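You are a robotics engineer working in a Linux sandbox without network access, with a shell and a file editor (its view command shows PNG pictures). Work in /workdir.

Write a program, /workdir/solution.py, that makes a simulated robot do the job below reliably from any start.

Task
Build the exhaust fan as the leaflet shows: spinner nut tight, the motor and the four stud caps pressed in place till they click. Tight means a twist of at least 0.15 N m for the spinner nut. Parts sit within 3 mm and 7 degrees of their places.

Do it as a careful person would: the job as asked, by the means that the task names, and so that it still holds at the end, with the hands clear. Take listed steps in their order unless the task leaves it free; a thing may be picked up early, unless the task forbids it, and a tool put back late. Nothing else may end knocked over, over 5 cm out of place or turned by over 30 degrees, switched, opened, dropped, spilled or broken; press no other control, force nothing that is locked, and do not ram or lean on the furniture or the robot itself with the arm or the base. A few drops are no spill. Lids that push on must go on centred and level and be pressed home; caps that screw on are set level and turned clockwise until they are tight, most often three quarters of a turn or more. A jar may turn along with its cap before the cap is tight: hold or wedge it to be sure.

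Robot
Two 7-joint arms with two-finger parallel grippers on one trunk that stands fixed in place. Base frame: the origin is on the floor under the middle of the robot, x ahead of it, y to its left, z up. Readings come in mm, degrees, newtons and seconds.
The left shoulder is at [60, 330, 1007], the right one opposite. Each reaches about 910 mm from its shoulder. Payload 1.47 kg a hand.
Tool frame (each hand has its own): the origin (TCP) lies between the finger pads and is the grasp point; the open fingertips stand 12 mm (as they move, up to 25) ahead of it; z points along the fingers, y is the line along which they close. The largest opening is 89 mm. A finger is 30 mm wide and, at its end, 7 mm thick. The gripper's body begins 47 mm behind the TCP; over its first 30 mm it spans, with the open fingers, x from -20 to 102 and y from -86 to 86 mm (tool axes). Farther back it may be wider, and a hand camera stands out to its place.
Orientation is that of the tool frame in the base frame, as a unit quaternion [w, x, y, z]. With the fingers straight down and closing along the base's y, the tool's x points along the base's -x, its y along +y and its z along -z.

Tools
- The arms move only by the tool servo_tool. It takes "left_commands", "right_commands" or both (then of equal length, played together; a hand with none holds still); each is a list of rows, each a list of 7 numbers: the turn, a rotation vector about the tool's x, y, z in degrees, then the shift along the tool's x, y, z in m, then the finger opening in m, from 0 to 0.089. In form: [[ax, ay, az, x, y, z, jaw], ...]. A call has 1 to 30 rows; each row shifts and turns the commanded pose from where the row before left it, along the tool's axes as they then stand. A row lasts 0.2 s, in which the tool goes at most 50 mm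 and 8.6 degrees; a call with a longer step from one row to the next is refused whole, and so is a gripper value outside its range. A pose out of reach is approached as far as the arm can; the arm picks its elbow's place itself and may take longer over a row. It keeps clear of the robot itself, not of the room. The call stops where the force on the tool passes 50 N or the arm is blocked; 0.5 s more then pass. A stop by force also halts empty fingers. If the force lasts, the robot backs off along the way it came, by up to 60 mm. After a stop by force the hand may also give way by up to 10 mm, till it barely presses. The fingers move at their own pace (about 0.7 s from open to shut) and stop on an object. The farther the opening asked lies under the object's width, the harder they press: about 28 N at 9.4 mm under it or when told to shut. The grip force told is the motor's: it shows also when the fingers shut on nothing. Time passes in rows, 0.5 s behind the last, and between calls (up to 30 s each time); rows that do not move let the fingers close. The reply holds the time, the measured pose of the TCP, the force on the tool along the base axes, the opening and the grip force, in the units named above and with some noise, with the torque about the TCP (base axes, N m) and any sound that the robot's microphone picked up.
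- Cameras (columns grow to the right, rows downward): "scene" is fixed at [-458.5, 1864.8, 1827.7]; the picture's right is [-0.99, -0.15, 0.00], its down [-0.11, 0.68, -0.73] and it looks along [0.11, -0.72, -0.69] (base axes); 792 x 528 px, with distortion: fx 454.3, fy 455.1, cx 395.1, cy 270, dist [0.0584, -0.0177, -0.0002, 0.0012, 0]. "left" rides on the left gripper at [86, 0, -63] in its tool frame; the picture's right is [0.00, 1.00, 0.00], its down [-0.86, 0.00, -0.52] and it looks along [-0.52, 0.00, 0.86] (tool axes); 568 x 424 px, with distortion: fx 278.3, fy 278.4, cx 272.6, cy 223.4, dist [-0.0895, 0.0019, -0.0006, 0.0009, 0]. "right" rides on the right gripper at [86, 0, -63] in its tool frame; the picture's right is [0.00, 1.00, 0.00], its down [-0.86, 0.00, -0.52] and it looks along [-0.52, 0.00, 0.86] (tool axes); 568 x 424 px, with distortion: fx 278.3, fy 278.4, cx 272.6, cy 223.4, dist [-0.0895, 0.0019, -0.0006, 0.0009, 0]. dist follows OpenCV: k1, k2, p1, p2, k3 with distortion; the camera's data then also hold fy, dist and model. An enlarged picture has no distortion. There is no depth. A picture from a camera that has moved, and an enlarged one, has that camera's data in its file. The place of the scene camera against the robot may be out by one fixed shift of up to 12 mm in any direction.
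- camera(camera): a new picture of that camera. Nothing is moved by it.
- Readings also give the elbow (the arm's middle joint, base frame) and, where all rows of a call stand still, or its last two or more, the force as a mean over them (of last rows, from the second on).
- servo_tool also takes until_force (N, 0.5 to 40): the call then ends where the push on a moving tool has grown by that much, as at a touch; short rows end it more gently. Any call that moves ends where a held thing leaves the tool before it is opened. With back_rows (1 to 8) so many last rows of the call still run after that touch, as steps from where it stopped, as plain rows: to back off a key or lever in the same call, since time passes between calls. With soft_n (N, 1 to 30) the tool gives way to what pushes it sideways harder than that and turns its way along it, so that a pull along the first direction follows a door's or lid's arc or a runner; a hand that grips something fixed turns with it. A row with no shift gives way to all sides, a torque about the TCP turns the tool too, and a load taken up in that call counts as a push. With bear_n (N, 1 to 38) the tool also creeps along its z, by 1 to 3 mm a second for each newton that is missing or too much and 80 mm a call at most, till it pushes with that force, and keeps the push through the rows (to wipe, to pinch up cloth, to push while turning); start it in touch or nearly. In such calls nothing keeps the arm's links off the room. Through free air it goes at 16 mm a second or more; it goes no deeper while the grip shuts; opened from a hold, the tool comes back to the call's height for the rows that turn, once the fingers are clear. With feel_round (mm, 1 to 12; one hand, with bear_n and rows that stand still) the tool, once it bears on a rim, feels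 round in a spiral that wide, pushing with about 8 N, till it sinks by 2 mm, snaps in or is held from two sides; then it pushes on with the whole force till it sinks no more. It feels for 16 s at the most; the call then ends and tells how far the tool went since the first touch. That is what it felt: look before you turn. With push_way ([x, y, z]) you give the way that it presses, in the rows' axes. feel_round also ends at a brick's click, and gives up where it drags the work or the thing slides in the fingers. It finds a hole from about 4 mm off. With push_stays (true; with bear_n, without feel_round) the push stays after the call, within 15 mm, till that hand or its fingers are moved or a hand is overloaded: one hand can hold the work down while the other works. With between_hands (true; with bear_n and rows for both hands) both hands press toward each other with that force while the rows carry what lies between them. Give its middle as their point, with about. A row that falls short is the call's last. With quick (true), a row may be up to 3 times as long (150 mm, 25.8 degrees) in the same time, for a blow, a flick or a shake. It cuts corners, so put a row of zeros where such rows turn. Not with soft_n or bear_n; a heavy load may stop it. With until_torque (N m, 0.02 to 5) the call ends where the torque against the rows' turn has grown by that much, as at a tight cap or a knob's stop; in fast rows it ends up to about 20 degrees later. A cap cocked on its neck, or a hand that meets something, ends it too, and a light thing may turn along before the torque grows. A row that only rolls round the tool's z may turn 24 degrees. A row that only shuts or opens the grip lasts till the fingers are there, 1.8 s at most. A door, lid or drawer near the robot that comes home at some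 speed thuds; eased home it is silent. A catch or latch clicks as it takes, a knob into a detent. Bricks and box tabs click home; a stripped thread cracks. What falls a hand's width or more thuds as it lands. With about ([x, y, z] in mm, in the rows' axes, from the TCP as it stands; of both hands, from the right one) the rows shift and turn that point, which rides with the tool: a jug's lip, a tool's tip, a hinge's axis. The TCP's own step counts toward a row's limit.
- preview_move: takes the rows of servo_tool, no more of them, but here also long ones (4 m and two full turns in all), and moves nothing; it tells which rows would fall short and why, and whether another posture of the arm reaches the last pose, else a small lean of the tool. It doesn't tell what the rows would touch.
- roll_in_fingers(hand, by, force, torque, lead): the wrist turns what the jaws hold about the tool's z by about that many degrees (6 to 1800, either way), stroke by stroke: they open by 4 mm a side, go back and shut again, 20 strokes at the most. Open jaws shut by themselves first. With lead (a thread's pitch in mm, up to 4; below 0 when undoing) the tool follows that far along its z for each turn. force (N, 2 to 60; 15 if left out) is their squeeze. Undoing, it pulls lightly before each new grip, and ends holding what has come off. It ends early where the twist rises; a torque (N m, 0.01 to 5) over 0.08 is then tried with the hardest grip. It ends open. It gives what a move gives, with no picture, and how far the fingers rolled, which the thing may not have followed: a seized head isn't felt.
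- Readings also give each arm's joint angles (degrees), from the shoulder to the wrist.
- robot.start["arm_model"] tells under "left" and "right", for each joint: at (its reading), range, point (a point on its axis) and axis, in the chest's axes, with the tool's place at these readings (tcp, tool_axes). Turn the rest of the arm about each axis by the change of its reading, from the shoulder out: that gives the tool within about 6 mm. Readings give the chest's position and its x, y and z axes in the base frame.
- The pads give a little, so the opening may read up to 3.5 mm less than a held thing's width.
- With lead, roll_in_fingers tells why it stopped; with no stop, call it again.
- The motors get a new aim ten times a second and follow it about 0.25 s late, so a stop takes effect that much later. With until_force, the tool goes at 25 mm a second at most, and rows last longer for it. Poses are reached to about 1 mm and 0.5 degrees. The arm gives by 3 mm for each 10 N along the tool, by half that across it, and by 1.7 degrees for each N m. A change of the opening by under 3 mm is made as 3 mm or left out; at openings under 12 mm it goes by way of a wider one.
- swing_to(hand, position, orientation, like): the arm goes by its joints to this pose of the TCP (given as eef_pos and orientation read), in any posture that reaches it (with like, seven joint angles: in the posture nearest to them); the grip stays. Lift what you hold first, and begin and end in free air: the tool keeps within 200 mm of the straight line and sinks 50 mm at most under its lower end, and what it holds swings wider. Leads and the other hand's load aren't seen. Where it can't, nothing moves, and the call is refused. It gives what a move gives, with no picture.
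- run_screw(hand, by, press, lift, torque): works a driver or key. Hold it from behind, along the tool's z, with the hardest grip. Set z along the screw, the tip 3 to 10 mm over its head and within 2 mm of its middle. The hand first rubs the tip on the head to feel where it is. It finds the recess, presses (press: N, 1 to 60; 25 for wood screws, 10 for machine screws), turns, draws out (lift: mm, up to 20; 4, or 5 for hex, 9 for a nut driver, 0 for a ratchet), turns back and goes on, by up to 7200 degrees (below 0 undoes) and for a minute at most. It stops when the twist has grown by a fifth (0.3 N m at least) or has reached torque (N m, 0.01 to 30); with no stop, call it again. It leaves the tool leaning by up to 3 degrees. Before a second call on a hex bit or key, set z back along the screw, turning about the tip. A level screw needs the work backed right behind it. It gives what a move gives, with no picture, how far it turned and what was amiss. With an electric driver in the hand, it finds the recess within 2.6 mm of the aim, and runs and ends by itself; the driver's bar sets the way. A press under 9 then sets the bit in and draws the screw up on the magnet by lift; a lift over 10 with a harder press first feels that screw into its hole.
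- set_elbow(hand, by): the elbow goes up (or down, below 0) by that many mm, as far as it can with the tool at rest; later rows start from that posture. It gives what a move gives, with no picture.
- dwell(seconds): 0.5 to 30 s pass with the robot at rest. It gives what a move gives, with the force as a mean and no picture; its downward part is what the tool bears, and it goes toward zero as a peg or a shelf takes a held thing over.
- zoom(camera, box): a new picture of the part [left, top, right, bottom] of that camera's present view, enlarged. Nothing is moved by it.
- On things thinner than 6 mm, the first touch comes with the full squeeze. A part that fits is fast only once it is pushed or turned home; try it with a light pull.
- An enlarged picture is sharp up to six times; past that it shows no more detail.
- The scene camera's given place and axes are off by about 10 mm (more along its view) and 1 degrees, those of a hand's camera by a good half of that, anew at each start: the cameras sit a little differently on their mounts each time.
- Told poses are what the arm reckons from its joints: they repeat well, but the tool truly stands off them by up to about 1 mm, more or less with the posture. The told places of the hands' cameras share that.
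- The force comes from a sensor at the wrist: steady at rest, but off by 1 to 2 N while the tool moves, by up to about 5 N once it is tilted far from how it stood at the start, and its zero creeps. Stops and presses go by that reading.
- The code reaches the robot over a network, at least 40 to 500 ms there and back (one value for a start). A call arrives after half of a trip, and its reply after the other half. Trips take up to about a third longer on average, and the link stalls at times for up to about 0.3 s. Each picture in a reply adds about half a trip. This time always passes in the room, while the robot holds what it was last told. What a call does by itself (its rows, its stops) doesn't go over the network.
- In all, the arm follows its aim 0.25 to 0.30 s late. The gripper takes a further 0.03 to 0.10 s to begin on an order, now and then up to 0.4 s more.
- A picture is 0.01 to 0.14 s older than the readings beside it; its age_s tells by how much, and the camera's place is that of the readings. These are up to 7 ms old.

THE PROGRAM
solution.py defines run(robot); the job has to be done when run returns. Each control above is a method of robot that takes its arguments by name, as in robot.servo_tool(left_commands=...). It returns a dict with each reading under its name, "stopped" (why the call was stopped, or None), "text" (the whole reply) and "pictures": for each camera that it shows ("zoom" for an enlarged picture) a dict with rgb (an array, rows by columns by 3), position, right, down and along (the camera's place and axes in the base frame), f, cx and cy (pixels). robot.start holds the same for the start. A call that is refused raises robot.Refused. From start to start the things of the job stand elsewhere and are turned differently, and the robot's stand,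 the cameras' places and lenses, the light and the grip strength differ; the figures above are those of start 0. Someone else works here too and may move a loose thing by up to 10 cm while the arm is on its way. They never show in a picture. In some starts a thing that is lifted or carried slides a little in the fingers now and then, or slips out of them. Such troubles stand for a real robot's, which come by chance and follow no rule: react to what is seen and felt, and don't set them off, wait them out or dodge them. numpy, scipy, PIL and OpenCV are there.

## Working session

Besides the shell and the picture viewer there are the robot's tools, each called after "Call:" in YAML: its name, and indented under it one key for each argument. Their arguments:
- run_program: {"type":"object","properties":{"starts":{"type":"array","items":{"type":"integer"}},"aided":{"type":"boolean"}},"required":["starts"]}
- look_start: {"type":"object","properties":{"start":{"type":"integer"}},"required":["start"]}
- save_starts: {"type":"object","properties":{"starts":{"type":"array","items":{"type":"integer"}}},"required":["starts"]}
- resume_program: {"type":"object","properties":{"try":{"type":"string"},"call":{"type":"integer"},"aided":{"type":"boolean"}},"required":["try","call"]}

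Start 0 reads:
clock: 0.0
left_eef_pos: [422.3, 189.0, 1016.4]
left_orientation: [0.0, 0.0, 1.0, 0.0]
left_wrist_force: [0.0, 0.0, 0.0]
left_moment: [0.0, 0.0, 0.0]
left_finger_gap: 88.7
left_grip_force: 0.0
left_joint angles: [38.6, -17.8, -15.3, 126.2, -4.9, 71.0, -154.4]
left_elbow: [35.9, 367.1, 1301.2]
right_eef_pos: [427.9, -176.9, 1038.4]
right_orientation: [0.0, 0.0, 1.0, 0.0]
right_wrist_force: [0.0, 0.0, 0.0]
right_moment: [0.0, 0.0, 0.0]
right_finger_gap: 88.7
right_grip_force: 0.0
right_joint angles: [82.0, -26.1, -49.1, 120.5, -19.8, 78.0, -139.7]
right_elbow: [86.1, -433.1, 1285.0]
chest position: [0.1, 0.0, 1006.9]
chest axes: [[1.0, 0.0, 0.0], [0.0, 1.0, 0.0], [0.0, 0.0, 1.0]]
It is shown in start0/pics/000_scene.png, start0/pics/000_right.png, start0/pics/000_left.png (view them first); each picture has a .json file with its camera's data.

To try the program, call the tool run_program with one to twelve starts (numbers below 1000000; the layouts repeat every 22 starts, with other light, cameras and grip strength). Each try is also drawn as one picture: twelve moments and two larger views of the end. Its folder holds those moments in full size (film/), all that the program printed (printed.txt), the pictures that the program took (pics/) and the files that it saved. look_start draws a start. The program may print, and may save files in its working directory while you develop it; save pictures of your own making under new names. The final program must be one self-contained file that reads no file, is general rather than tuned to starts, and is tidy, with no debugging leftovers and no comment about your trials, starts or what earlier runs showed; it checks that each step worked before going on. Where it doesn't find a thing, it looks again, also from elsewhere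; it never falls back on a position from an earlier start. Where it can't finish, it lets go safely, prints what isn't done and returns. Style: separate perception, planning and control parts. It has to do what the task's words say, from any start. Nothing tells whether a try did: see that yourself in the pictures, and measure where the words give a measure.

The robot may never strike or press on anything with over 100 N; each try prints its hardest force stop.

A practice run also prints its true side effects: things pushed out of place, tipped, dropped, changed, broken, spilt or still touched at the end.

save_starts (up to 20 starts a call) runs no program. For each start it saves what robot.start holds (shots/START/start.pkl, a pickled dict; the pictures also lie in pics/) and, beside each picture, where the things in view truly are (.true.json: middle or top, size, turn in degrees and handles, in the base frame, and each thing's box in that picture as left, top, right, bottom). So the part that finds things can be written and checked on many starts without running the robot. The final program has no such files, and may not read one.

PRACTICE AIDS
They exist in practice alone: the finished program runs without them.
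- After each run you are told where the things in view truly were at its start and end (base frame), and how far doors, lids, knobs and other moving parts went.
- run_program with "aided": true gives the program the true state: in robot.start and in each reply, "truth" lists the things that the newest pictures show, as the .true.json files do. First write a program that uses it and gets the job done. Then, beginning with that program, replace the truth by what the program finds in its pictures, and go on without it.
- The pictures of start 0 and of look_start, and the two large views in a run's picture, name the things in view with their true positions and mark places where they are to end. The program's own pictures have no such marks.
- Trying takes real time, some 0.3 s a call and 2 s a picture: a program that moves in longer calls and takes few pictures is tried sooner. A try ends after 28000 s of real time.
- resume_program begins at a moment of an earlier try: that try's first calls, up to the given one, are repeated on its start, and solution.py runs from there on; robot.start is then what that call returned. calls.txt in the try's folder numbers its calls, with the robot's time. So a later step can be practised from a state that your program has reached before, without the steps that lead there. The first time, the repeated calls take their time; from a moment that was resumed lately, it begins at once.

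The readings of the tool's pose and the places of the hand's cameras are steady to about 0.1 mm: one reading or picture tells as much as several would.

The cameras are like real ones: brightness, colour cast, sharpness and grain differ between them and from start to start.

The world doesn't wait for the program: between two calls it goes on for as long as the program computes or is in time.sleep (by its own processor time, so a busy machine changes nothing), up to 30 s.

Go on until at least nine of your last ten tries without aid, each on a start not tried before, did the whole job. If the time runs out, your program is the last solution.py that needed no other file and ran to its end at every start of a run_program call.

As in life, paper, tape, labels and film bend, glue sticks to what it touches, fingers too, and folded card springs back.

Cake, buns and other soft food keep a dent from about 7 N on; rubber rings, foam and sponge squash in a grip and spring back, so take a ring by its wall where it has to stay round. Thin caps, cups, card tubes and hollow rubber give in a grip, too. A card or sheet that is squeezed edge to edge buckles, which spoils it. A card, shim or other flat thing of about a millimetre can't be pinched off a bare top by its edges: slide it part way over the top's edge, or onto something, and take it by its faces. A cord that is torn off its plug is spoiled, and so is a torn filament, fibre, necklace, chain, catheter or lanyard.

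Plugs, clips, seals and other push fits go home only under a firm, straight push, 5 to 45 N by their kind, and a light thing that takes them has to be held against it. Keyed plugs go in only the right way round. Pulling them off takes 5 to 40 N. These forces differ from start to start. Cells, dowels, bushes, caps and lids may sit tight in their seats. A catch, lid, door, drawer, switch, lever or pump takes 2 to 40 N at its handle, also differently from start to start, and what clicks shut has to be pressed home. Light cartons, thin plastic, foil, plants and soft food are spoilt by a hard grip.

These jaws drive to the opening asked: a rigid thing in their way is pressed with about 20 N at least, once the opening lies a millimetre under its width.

```bash
cd /workdir; ls -laR . | head -50; cat start0/pics/*.json; nproc; free -g; python3 -c "import cv2, scipy, numpy; print(cv2.__version__, scipy.__version__, numpy.__version__)"; pip list 2>/dev/null
```

```text
.:
total 16
drwxr-xr-x  4 agent agent 4096 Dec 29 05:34 .
drwxr-xr-x 22 root  root  4096 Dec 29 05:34 ..
drwxr-xr-x  2 agent agent 4096 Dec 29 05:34 pics
drwxr-xr-x  3 agent agent 4096 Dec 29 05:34 start0

./pics:
total 8
drwxr-xr-x 2 agent agent 4096 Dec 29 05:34 .
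drwxr-xr-x 4 agent agent 4096 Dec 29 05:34 ..

./start0:
total 12
drwxr-xr-x 3 agent agent 4096 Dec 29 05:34 .
drwxr-xr-x 4 agent agent 4096 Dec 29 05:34 ..
drwxr-xr-x 2 agent agent 4096 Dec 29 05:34 pics

./start0/pics:
total 1324
drwxr-xr-x 2 agent agent   4096 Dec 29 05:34 .
drwxr-xr-x 3 agent agent   4096 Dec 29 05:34 ..
-rw-r--r-- 1 agent agent    271 Jan  1  1970 000_left.json
-rw-r--r-- 1 agent agent 322921 Jan  1  1970 000_left.png
-rw-r--r-- 1 agent agent    275 Jan  1  1970 000_right.json
-rw-r--r-- 1 agent agent 337402 Jan  1  1970 000_right.png
-rw-r--r-- 1 agent agent    277 Jan  1  1970 000_scene.json
-rw-r--r-- 1 agent agent 671616 Jan  1  1970 000_scene.png
{"position": [335.2, 190.5, 1079.3], "right": [0.0002, 1.0, -0.0004], "down": [0.8561, -0.0, 0.5167], "along": [0.5167, -0.0004, -0.8561], "f": 278.3, "cx": 272.6, "cy": 223.4, "fy": 278.4, "dist": [-0.0895, 0.0019, -0.0006, 0.0009, 0], "model": "radial", "age_s": 0.124}{"position": [342.8, -176.6, 1101.6], "right": [0.0007, 1.0, -0.0005], "down": [0.8561, -0.0003, 0.5168], "along": [0.5168, -0.0008, -0.8561], "f": 278.3, "cx": 272.6, "cy": 223.4, "fy": 278.4, "dist": [-0.0895, 0.0019, -0.0006, 0.0009, 0], "model": "radial", "age_s": 0.115}{"position": [-458.5, 1864.8, 1827.7], "right": [-0.988, -0.1543, 0.0], "down": [-0.1062, 0.6802, -0.7253], "along": [0.1119, -0.7166, -0.6884], "f": 454.3, "cx": 395.1, "cy": 270.0, "fy": 455.1, "dist": [0.0584, -0.0177, -0.0002, 0.0012, 0], "model": "radial", "age_s": 0.117}2
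               total        used        free      shared  buff/cache   available
Mem:               3           0           3           0           0           3
Swap:              0           0           0
4.12.0 1.16.1 2.3.5
```

View /workdir/start0/pics/000_scene.png

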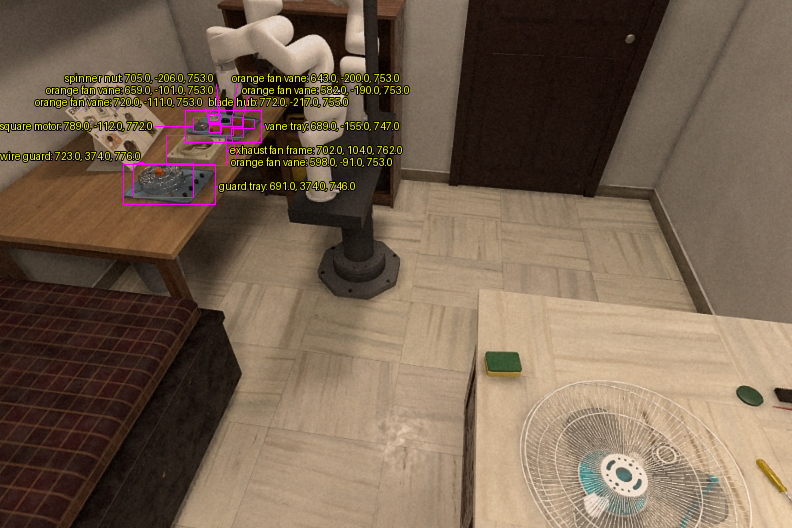

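View /workdir/start0/pics/000_right.png

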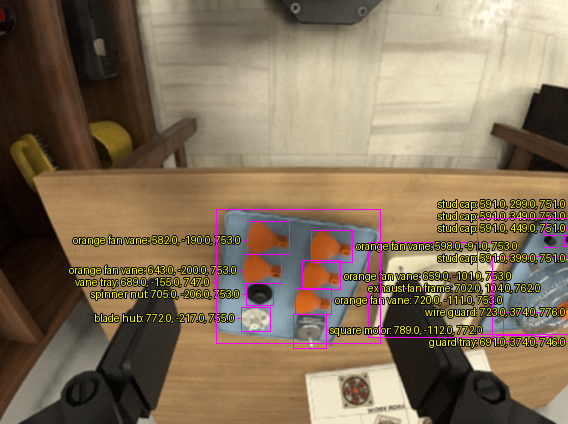

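View /workdir/start0/pics/000_left.png

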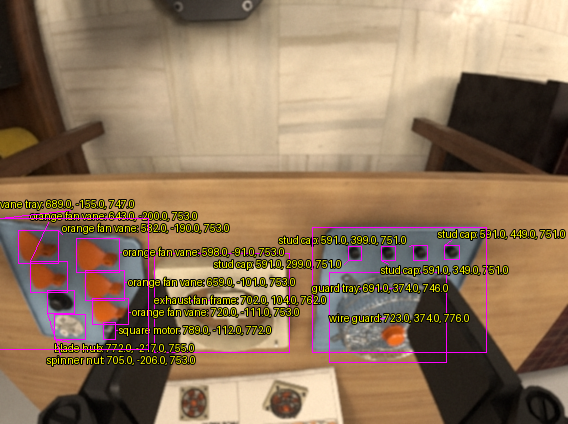

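Call:
save_starts:
  starts: [0,1,2,3,4,5,6,7,8,9,10,11,12,13,14,15,16,17,18,19]

```text
shots/0: start.pkl, pics/000_scene.true.json, pics/000_right.true.json, pics/000_left.true.json
shots/1: start.pkl, pics/000_scene.true.json, pics/000_right.true.json, pics/000_left.true.json
shots/2: start.pkl, pics/000_scene.true.json, pics/000_right.true.json, pics/000_left.true.json
shots/3: start.pkl, pics/000_scene.true.json, pics/000_right.true.json, pics/000_left.true.json
shots/4: start.pkl, pics/000_scene.true.json, pics/000_right.true.json, pics/000_left.true.json
shots/5: start.pkl, pics/000_scene.true.json, pics/000_right.true.json, pics/000_left.true.json
shots/6: start.pkl, pics/000_scene.true.json, pics/000_right.true.json, pics/000_left.true.json
shots/7: start.pkl, pics/000_scene.true.json, pics/000_right.true.json, pics/000_left.true.json
shots/8: start.pkl, pics/000_scene.true.json, pics/000_right.true.json, pics/000_left.true.json
shots/9: start.pkl, pics/000_scene.true.json, pics/000_right.true.json, pics/000_left.true.json
shots/10: start.pkl, pics/000_scene.true.json, pics/000_right.true.json, pics/000_left.true.json
shots/11: start.pkl, pics/000_scene.true.json, pics/000_right.true.json, pics/000_left.true.json
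shots/12: start.pkl, pics/000_scene.true.json, pics/000_right.true.json, pics/000_left.true.json
shots/13: start.pkl, pics/000_scene.true.json, pics/000_right.true.json, pics/000_left.true.json
shots/14: start.pkl, pics/000_scene.true.json, pics/000_right.true.json, pics/000_left.true.json
shots/15: start.pkl, pics/000_scene.true.json, pics/000_right.true.json, pics/000_left.true.json
shots/16: start.pkl, pics/000_scene.true.json, pics/000_right.true.json, pics/000_left.true.json
shots/17: start.pkl, pics/000_scene.true.json, pics/000_right.true.json, pics/000_left.true.json
shots/18: start.pkl, pics/000_scene.true.json, pics/000_right.true.json, pics/000_left.true.json
shots/19: start.pkl, pics/000_scene.true.json, pics/000_right.true.json, pics/000_left.true.json
```

Call:
look_start:
  start: 1

```text
clock: 0.0
left_eef_pos: [438.2, 149.3, 1064.3]
left_orientation: [0.001, 0.0, 1.0, -0.001]
left_wrist_force: [0.0, 0.0, 0.0]
left_moment: [0.0, 0.0, 0.0]
left_finger_gap: 88.7
left_grip_force: 0.1
left_joint angles: [40.3, -12.1, -13.1, 113.5, -2.8, 78.2, -152.0]
left_elbow: [58.9, 347.1, 1304.0]
right_eef_pos: [358.9, -596.2, 1193.1]
right_orientation: [0.0, 0.0, 1.0, 0.0]
right_wrist_force: [0.0, 0.0, 0.0]
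right_moment: [0.0, 0.0, 0.0]
right_finger_gap: 88.7
right_grip_force: 0.0
right_joint angles: [-36.4, -10.2, -4.5, 90.2, -0.8, 99.9, 139.0]
right_elbow: [57.0, -332.9, 1305.0]
chest position: [-0.2, 0.1, 1006.9]
chest axes: [[1.0, 0.0, 0.0], [0.0, 1.0, 0.0], [0.0, 0.0, 1.0]]
pictures: runs/002_start1/pics/000_scene.png, runs/002_start1/pics/000_right.png, runs/002_start1/pics/000_left.png
```

```bash
cd /workdir; cat shots/0/pics/000_scene.true.json; echo; cat shots/0/pics/000_left.true.json; echo; python3 -c "
import pickle
d=pickle.load(open('shots/0/start.pkl','rb'))
for k,v in d.items():
    if k=='pictures':
        for c,p in v.items(): print(c,{a:(b.shape if hasattr(b,'shape') and b.ndim>1 else b) for a,b in p.items()})
    else: print(k,repr(v))
"; ls shots/0/pics
```

```text
{"time_s": 0.0, "things": [{"name": "exhaust fan frame", "centre": [702.0, 104.0, 762.0], "size": [196.0, 196.0, 44.0], "yaw": -87.0, "tilt": 0, "foot_top_z": [740.0, 784.0], "box": [166, 135, 226, 165]}, {"name": "blade hub", "centre": [772.0, -217.0, 755.0], "size": [56.0, 53.0, 22.0], "yaw": -99.0, "tilt": 0, "foot_top_z": [744.0, 766.0], "box": [208, 114, 219, 122]}, {"name": "orange fan vane", "centre": [598.0, -91.0, 753.0], "size": [62.0, 50.0, 18.0], "yaw": -99.0, "tilt": 2, "foot_top_z": [742.0, 763.0], "box": [231, 128, 243, 137]}, {"name": "orange fan vane", "centre": [582.0, -190.0, 753.0], "size": [62.0, 50.0, 18.0], "yaw": -99.0, "tilt": 2, "foot_top_z": [742.0, 763.0], "box": [242, 119, 254, 128]}, {"name": "orange fan vane", "centre": [659.0, -101.0, 753.0], "size": [62.0, 50.0, 18.0], "yaw": -99.0, "tilt": 2, "foot_top_z": [742.0, 763.0], "box": [220, 126, 233, 135]}, {"name": "orange fan vane", "centre": [643.0, -200.0, 753.0], "size": [62.0, 50.0, 18.0], "yaw": -99.0, "tilt":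 2, "foot_top_z": [742.0, 763.0], "box": [232, 117, 243, 126]}, {"name": "orange fan vane", "centre": [720.0, -111.0, 753.0], "size": [62.0, 50.0, 18.0], "yaw": -99.0, "tilt": 2, "foot_top_z": [742.0, 763.0], "box": [209, 124, 221, 132]}, {"name": "wire guard", "centre": [723.0, 374.0, 776.0], "size": [172.0, 172.0, 64.0], "yaw": -90.0, "tilt": 0, "foot_top_z": [744.0, 808.0], "box": [133, 163, 193, 197]}, {"name": "square motor", "centre": [789.0, -112.0, 772.0], "size": [52.0, 52.0, 56.0], "yaw": -99.0, "tilt": 0, "foot_top_z": [744.0, 800.0], "box": [193, 117, 209, 131]}, {"name": "spinner nut", "centre": [705.0, -206.0, 753.0], "size": [48.0, 48.0, 18.0], "yaw": -99.0, "tilt": 0, "foot_top_z": [744.0, 762.0], "box": [220, 117, 230, 123]}, {"name": "stud cap", "centre": [591.0, 449.0, 751.0], "size": [16.0, 16.0, 15.0], "yaw": -90.0, "tilt": 0, "foot_top_z": [744.0, 759.0]}, {"name": "stud cap", "centre": [591.0, 399.0, 751.0], "size": [16.0, 16.0, 15.0], "yaw": -90.0, "tilt": 0, "foot_top_z": [744.0, 759.0]}, {"name": "stud cap", "centre": [591.0, 349.0, 751.0], "size": [16.0, 16.0, 15.0], "yaw": -90.0, "tilt": 0, "foot_top_z": [744.0, 759.0]}, {"name": "stud cap", "centre": [591.0, 299.0, 751.0], "size": [16.0, 16.0, 15.0], "yaw": -90.0, "tilt": 0, "foot_top_z": [744.0, 759.0]}, {"name": "vane tray", "centre": [689.0, -155.0, 747.0], "size": [240.0, 280.0, 15.0], "yaw": -99.0, "tilt": 0, "foot_top_z": [740.0, 755.0], "box": [185, 110, 261, 142]}, {"name": "guard tray", "centre": [691.0, 374.0, 746.0], "size": [240.0, 280.0, 12.0], "yaw": -90.0, "tilt": 0, "foot_top_z": [740.0, 752.0], "box": [123, 164, 215, 204]}]}
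{"time_s": 0.0, "things": [{"name": "exhaust fan frame", "centre": [702.0, 104.0, 762.0], "size": [196.0, 196.0, 44.0], "yaw": -87.0, "tilt": 0, "foot_top_z": [740.0, 784.0], "box": [154, 253, 289, 352]}, {"name": "blade hub", "centre": [772.0, -217.0, 755.0], "size": [56.0, 53.0, 22.0], "yaw": -99.0, "tilt": 0, "foot_top_z": [744.0, 766.0], "box": [54, 314, 85, 339]}, {"name": "orange fan vane", "centre": [598.0, -91.0, 753.0], "size": [62.0, 50.0, 18.0], "yaw": -99.0, "tilt": 2, "foot_top_z": [742.0, 763.0], "box": [76, 238, 119, 272]}, {"name": "orange fan vane", "centre": [582.0, -190.0, 753.0], "size": [62.0, 50.0, 18.0], "yaw": -99.0, "tilt": 2, "foot_top_z": [742.0, 763.0], "box": [18, 230, 58, 263]}, {"name": "orange fan vane", "centre": [659.0, -101.0, 753.0], "size": [62.0, 50.0, 18.0], "yaw": -99.0, "tilt": 2, "foot_top_z": [742.0, 763.0], "box": [85, 270, 124, 300]}, {"name": "orange fan vane", "centre": [643.0, -200.0, 753.0], "size": [62.0, 50.0, 18.0], "yaw": -99.0, "tilt": 2, "foot_top_z": [742.0, 763.0], "box": [30, 261, 67, 292]}, {"name": "orange fan vane", "centre": [720.0, -111.0, 753.0], "size": [62.0, 50.0, 18.0], "yaw": -99.0, "tilt": 2, "foot_top_z": [742.0, 763.0], "box": [92, 298, 128, 324]}, {"name": "wire guard", "centre": [723.0, 374.0, 776.0], "size": [172.0, 172.0, 64.0], "yaw": -90.0, "tilt": 0, "foot_top_z": [744.0, 808.0], "box": [329, 272, 446, 362]}, {"name": "square motor", "centre": [789.0, -112.0, 772.0], "size": [52.0, 52.0, 56.0], "yaw": -99.0, "tilt": 0, "foot_top_z": [744.0, 800.0], "box": [103, 322, 115, 339]}, {"name": "spinner nut", "centre": [705.0, -206.0, 753.0], "size": [48.0, 48.0, 18.0], "yaw": -99.0, "tilt": 0, "foot_top_z": [744.0, 762.0], "box": [47, 290, 74, 313]}, {"name": "stud cap", "centre": [591.0, 449.0, 751.0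], "size": [16.0, 16.0, 15.0], "yaw": -90.0, "tilt": 0, "foot_top_z": [744.0, 759.0], "box": [444, 245, 459, 259]}, {"name": "stud cap", "centre": [591.0, 399.0, 751.0], "size": [16.0, 16.0, 15.0], "yaw": -90.0, "tilt": 0, "foot_top_z": [744.0, 759.0], "box": [413, 245, 427, 260]}, {"name": "stud cap", "centre": [591.0, 349.0, 751.0], "size": [16.0, 16.0, 15.0], "yaw": -90.0, "tilt": 0, "foot_top_z": [744.0, 759.0], "box": [381, 246, 395, 260]}, {"name": "stud cap", "centre": [591.0, 299.0, 751.0], "size": [16.0, 16.0, 15.0], "yaw": -90.0, "tilt": 0, "foot_top_z": [744.0, 759.0], "box": [348, 246, 361, 260]}, {"name": "vane tray", "centre": [689.0, -155.0, 747.0], "size": [240.0, 280.0, 15.0], "yaw": -99.0, "tilt": 0, "foot_top_z": [740.0, 755.0], "box": [-7, 218, 148, 349]}, {"name": "guard tray", "centre": [691.0, 374.0, 746.0], "size": [240.0, 280.0, 12.0], "yaw": -90.0, "tilt": 0, "foot_top_z": [740.0, 752.0], "box": [312, 227, 486, 352]}]}
stopped None
text 'clock: 0.0\nleft_eef_pos: [422.3, 189.0, 1016.4]\nleft_orientation: [0.0, 0.0, 1.0, 0.0]\nleft_wrist_force: [0.0, 0.0, 0.0]\nleft_moment: [0.0, 0.0, 0.0]\nleft_finger_gap: 88.7\nleft_grip_force: 0.0\nleft_joint angles: [38.6, -17.8, -15.3, 126.2, -4.9, 71.0, -154.4]\nleft_elbow: [35.9, 367.1, 1301.2]\nright_eef_pos: [427.9, -176.9, 1038.4]\nright_orientation: [0.0, 0.0, 1.0, 0.0]\nright_wrist_force: [0.0, 0.0, 0.0]\nright_moment: [0.0, 0.0, 0.0]\nright_finger_gap: 88.7\nright_grip_force: 0.0\nright_joint angles: [82.0, -26.1, -49.1, 120.5, -19.8, 78.0, -139.7]\nright_elbow: [86.1, -433.1, 1285.0]\nchest position: [0.1, 0.0, 1006.9]\nchest axes: [[1.0, 0.0, 0.0], [0.0, 1.0, 0.0], [0.0, 0.0, 1.0]]'
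clock 0.0
left_eef_pos [422.3, 189.0, 1016.4]
left_orientation [0.0, 0.0, 1.0, 0.0]
left_wrist_force [0.0, 0.0, 0.0]
left_moment [0.0, 0.0, 0.0]
left_finger_gap 88.7
left_grip_force 0.0
left_joint angles [38.6, -17.8, -15.3, 126.2, -4.9, 71.0, -154.4]
left_elbow [35.9, 367.1, 1301.2]
right_eef_pos [427.9, -176.9, 1038.4]
right_orientation [0.0, 0.0, 1.0, 0.0]
right_wrist_force [0.0, 0.0, 0.0]
right_moment [0.0, 0.0, 0.0]
right_finger_gap 88.7
right_grip_force 0.0
right_joint angles [82.0, -26.1, -49.1, 120.5, -19.8, 78.0, -139.7]
right_elbow [86.1, -433.1, 1285.0]
chest position [0.1, 0.0, 1006.9]
chest axes [[1.0, 0.0, 0.0], [0.0, 1.0, 0.0], [0.0, 0.0, 1.0]]
scene {'position': array([-458.5, 1864.8, 1827.7]), 'right': array([-0.988 , -0.1543,  0.    ]), 'down': array([-0.1062,  0.6802, -0.7253]), 'along': array([ 0.1119, -0.7166, -0.6884]), 'f': 454.3, 'cx': 395.1, 'cy': 270.0, 'fy': 455.1, 'dist': array([ 0.0584, -0.0177, -0.0002,  0.0012,  0.    ]), 'model': 'radial', 'age_s': 0.117, 'rgb': (528, 792, 3)}
right {'position': array([ 342.8, -176.6, 1101.6]), 'right': array([ 7.e-04,  1.e+00, -5.e-04]), 'down': array([ 8.561e-01, -3.000e-04,  5.168e-01]), 'along': array([ 5.168e-01, -8.000e-04, -8.561e-01]), 'f': 278.3, 'cx': 272.6, 'cy': 223.4, 'fy': 278.4, 'dist': array([-0.0895,  0.0019, -0.0006,  0.0009,  0.    ]), 'model': 'radial', 'age_s': 0.115, 'rgb': (424, 568, 3)}
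left {'position': array([ 335.2,  190.5, 1079.3]), 'right': array([ 2.e-04,  1.e+00, -4.e-04]), 'down': array([ 0.8561, -0.    ,  0.5167]), 'along': array([ 5.167e-01, -4.000e-04, -8.561e-01]), 'f': 278.3, 'cx': 272.6, 'cy': 223.4, 'fy': 278.4, 'dist': array([-0.0895,  0.0019, -0.0006,  0.0009,  0.    ]), 'model': 'radial', 'age_s': 0.124, 'rgb': (424, 568, 3)}
arm_model {'left': {'at': [38.56, -17.79, -15.27, 126.24, -4.89, 71.04, -154.41], 'range': [[-175.0, 175.0], [-116.0, 118.0], [-175.0, 175.0], [-3.0, 181.0], [-175.0, 175.0], [-95.0, 178.0], [-175.0, 175.0]], 'point': [[60.0, 330.0, 0.0], [60.0, 330.0, 0.0], [-10.0, 385.8, 279.0], [36.3, 366.6, 294.5], [353.9, 221.8, 256.1], [353.9, 221.8, 256.1], [422.5, 189.0, 159.1]], 'axis': [[0.0, 0.0, -1.0], [0.6234, 0.7819, 0.0], [0.2389, -0.1905, -0.9522], [0.4053, 0.9106, -0.0805], [-0.8529, 0.4084, 0.3252], [0.4319, 0.9019, 0.0002], [0.0002, -0.0003, 1.0]], 'slides': [False, False, False, False, False, False, False], 'tcp': [422.4, 189.0, 9.3], 'tool_axes': [[-1.0, 0.0, 0.0002], [0.0, 1.0, 0.0003], [-0.0002, 0.0003, -1.0]]}, 'right': {'at': [82.0, -26.09, -49.06, 120.53, -19.83, 78.0, -139.68], 'range': [[-175.0, 175.0], [-116.0, 118.0], [-175.0, 175.0], [-3.0, 181.0], [-175.0, 175.0], [-95.0, 178.0], [-175.0, 175.0]], 'point': [[60.0, -330.0, 0.0], [60.0, -330.0, 0.0], [42.1, -457.6, 263.1], [85.6, -432.5, 278.3], [369.7, -226.1, 278.3], [369.7, -226.1, 278.3], [427.6, -176.9, 181.3]], 'axis': [[0.0, 0.0, 1.0], [-0.9903, 0.1391, 0.0], [-0.0612, -0.4355, 0.8981], [-0.5545, 0.763, 0.3322], [0.7459, 0.6327, -0.2081], [-0.6468, 0.7627, 0.0003], [-0.0003, 0.0002, -1.0]], 'slides': [False, False, False, False, False, False, False], 'tcp': [427.6, -176.9, 31.5], 'tool_axes': [[-1.0, 0.0004, 0.0003], [0.0004, 1.0, 0.0002], [-0.0003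, 0.0002, -1.0]]}}
000_left.json
000_left.png
000_left.true.json
000_right.json
000_right.png
000_right.true.json
000_scene.json
000_scene.png
000_scene.true.json
```

View /workdir/runs/002_start1/pics/000_scene.png

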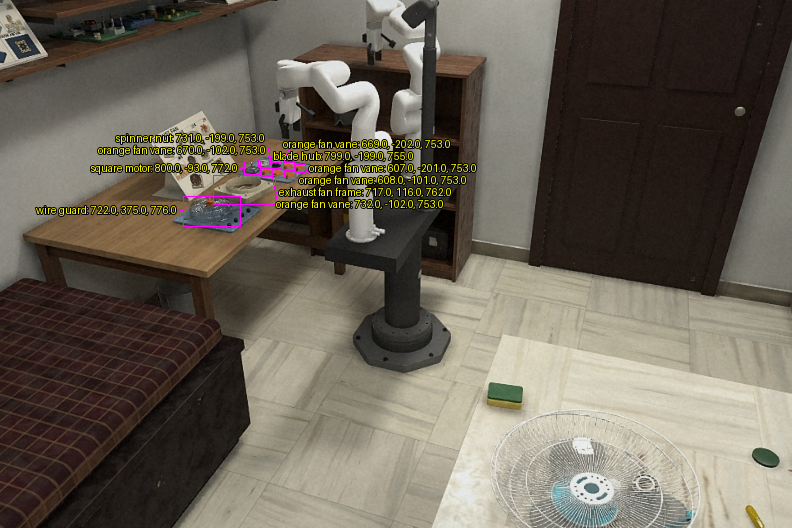

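Call:
save_starts:
  starts: [20,21,22,23]

```text
shots/20: start.pkl, pics/000_scene.true.json, pics/000_right.true.json, pics/000_left.true.json
shots/21: start.pkl, pics/000_scene.true.json, pics/000_right.true.json, pics/000_left.true.json
shots/22: start.pkl, pics/000_scene.true.json, pics/000_right.true.json, pics/000_left.true.json
shots/23: start.pkl, pics/000_scene.true.json, pics/000_right.true.json, pics/000_left.true.json
```

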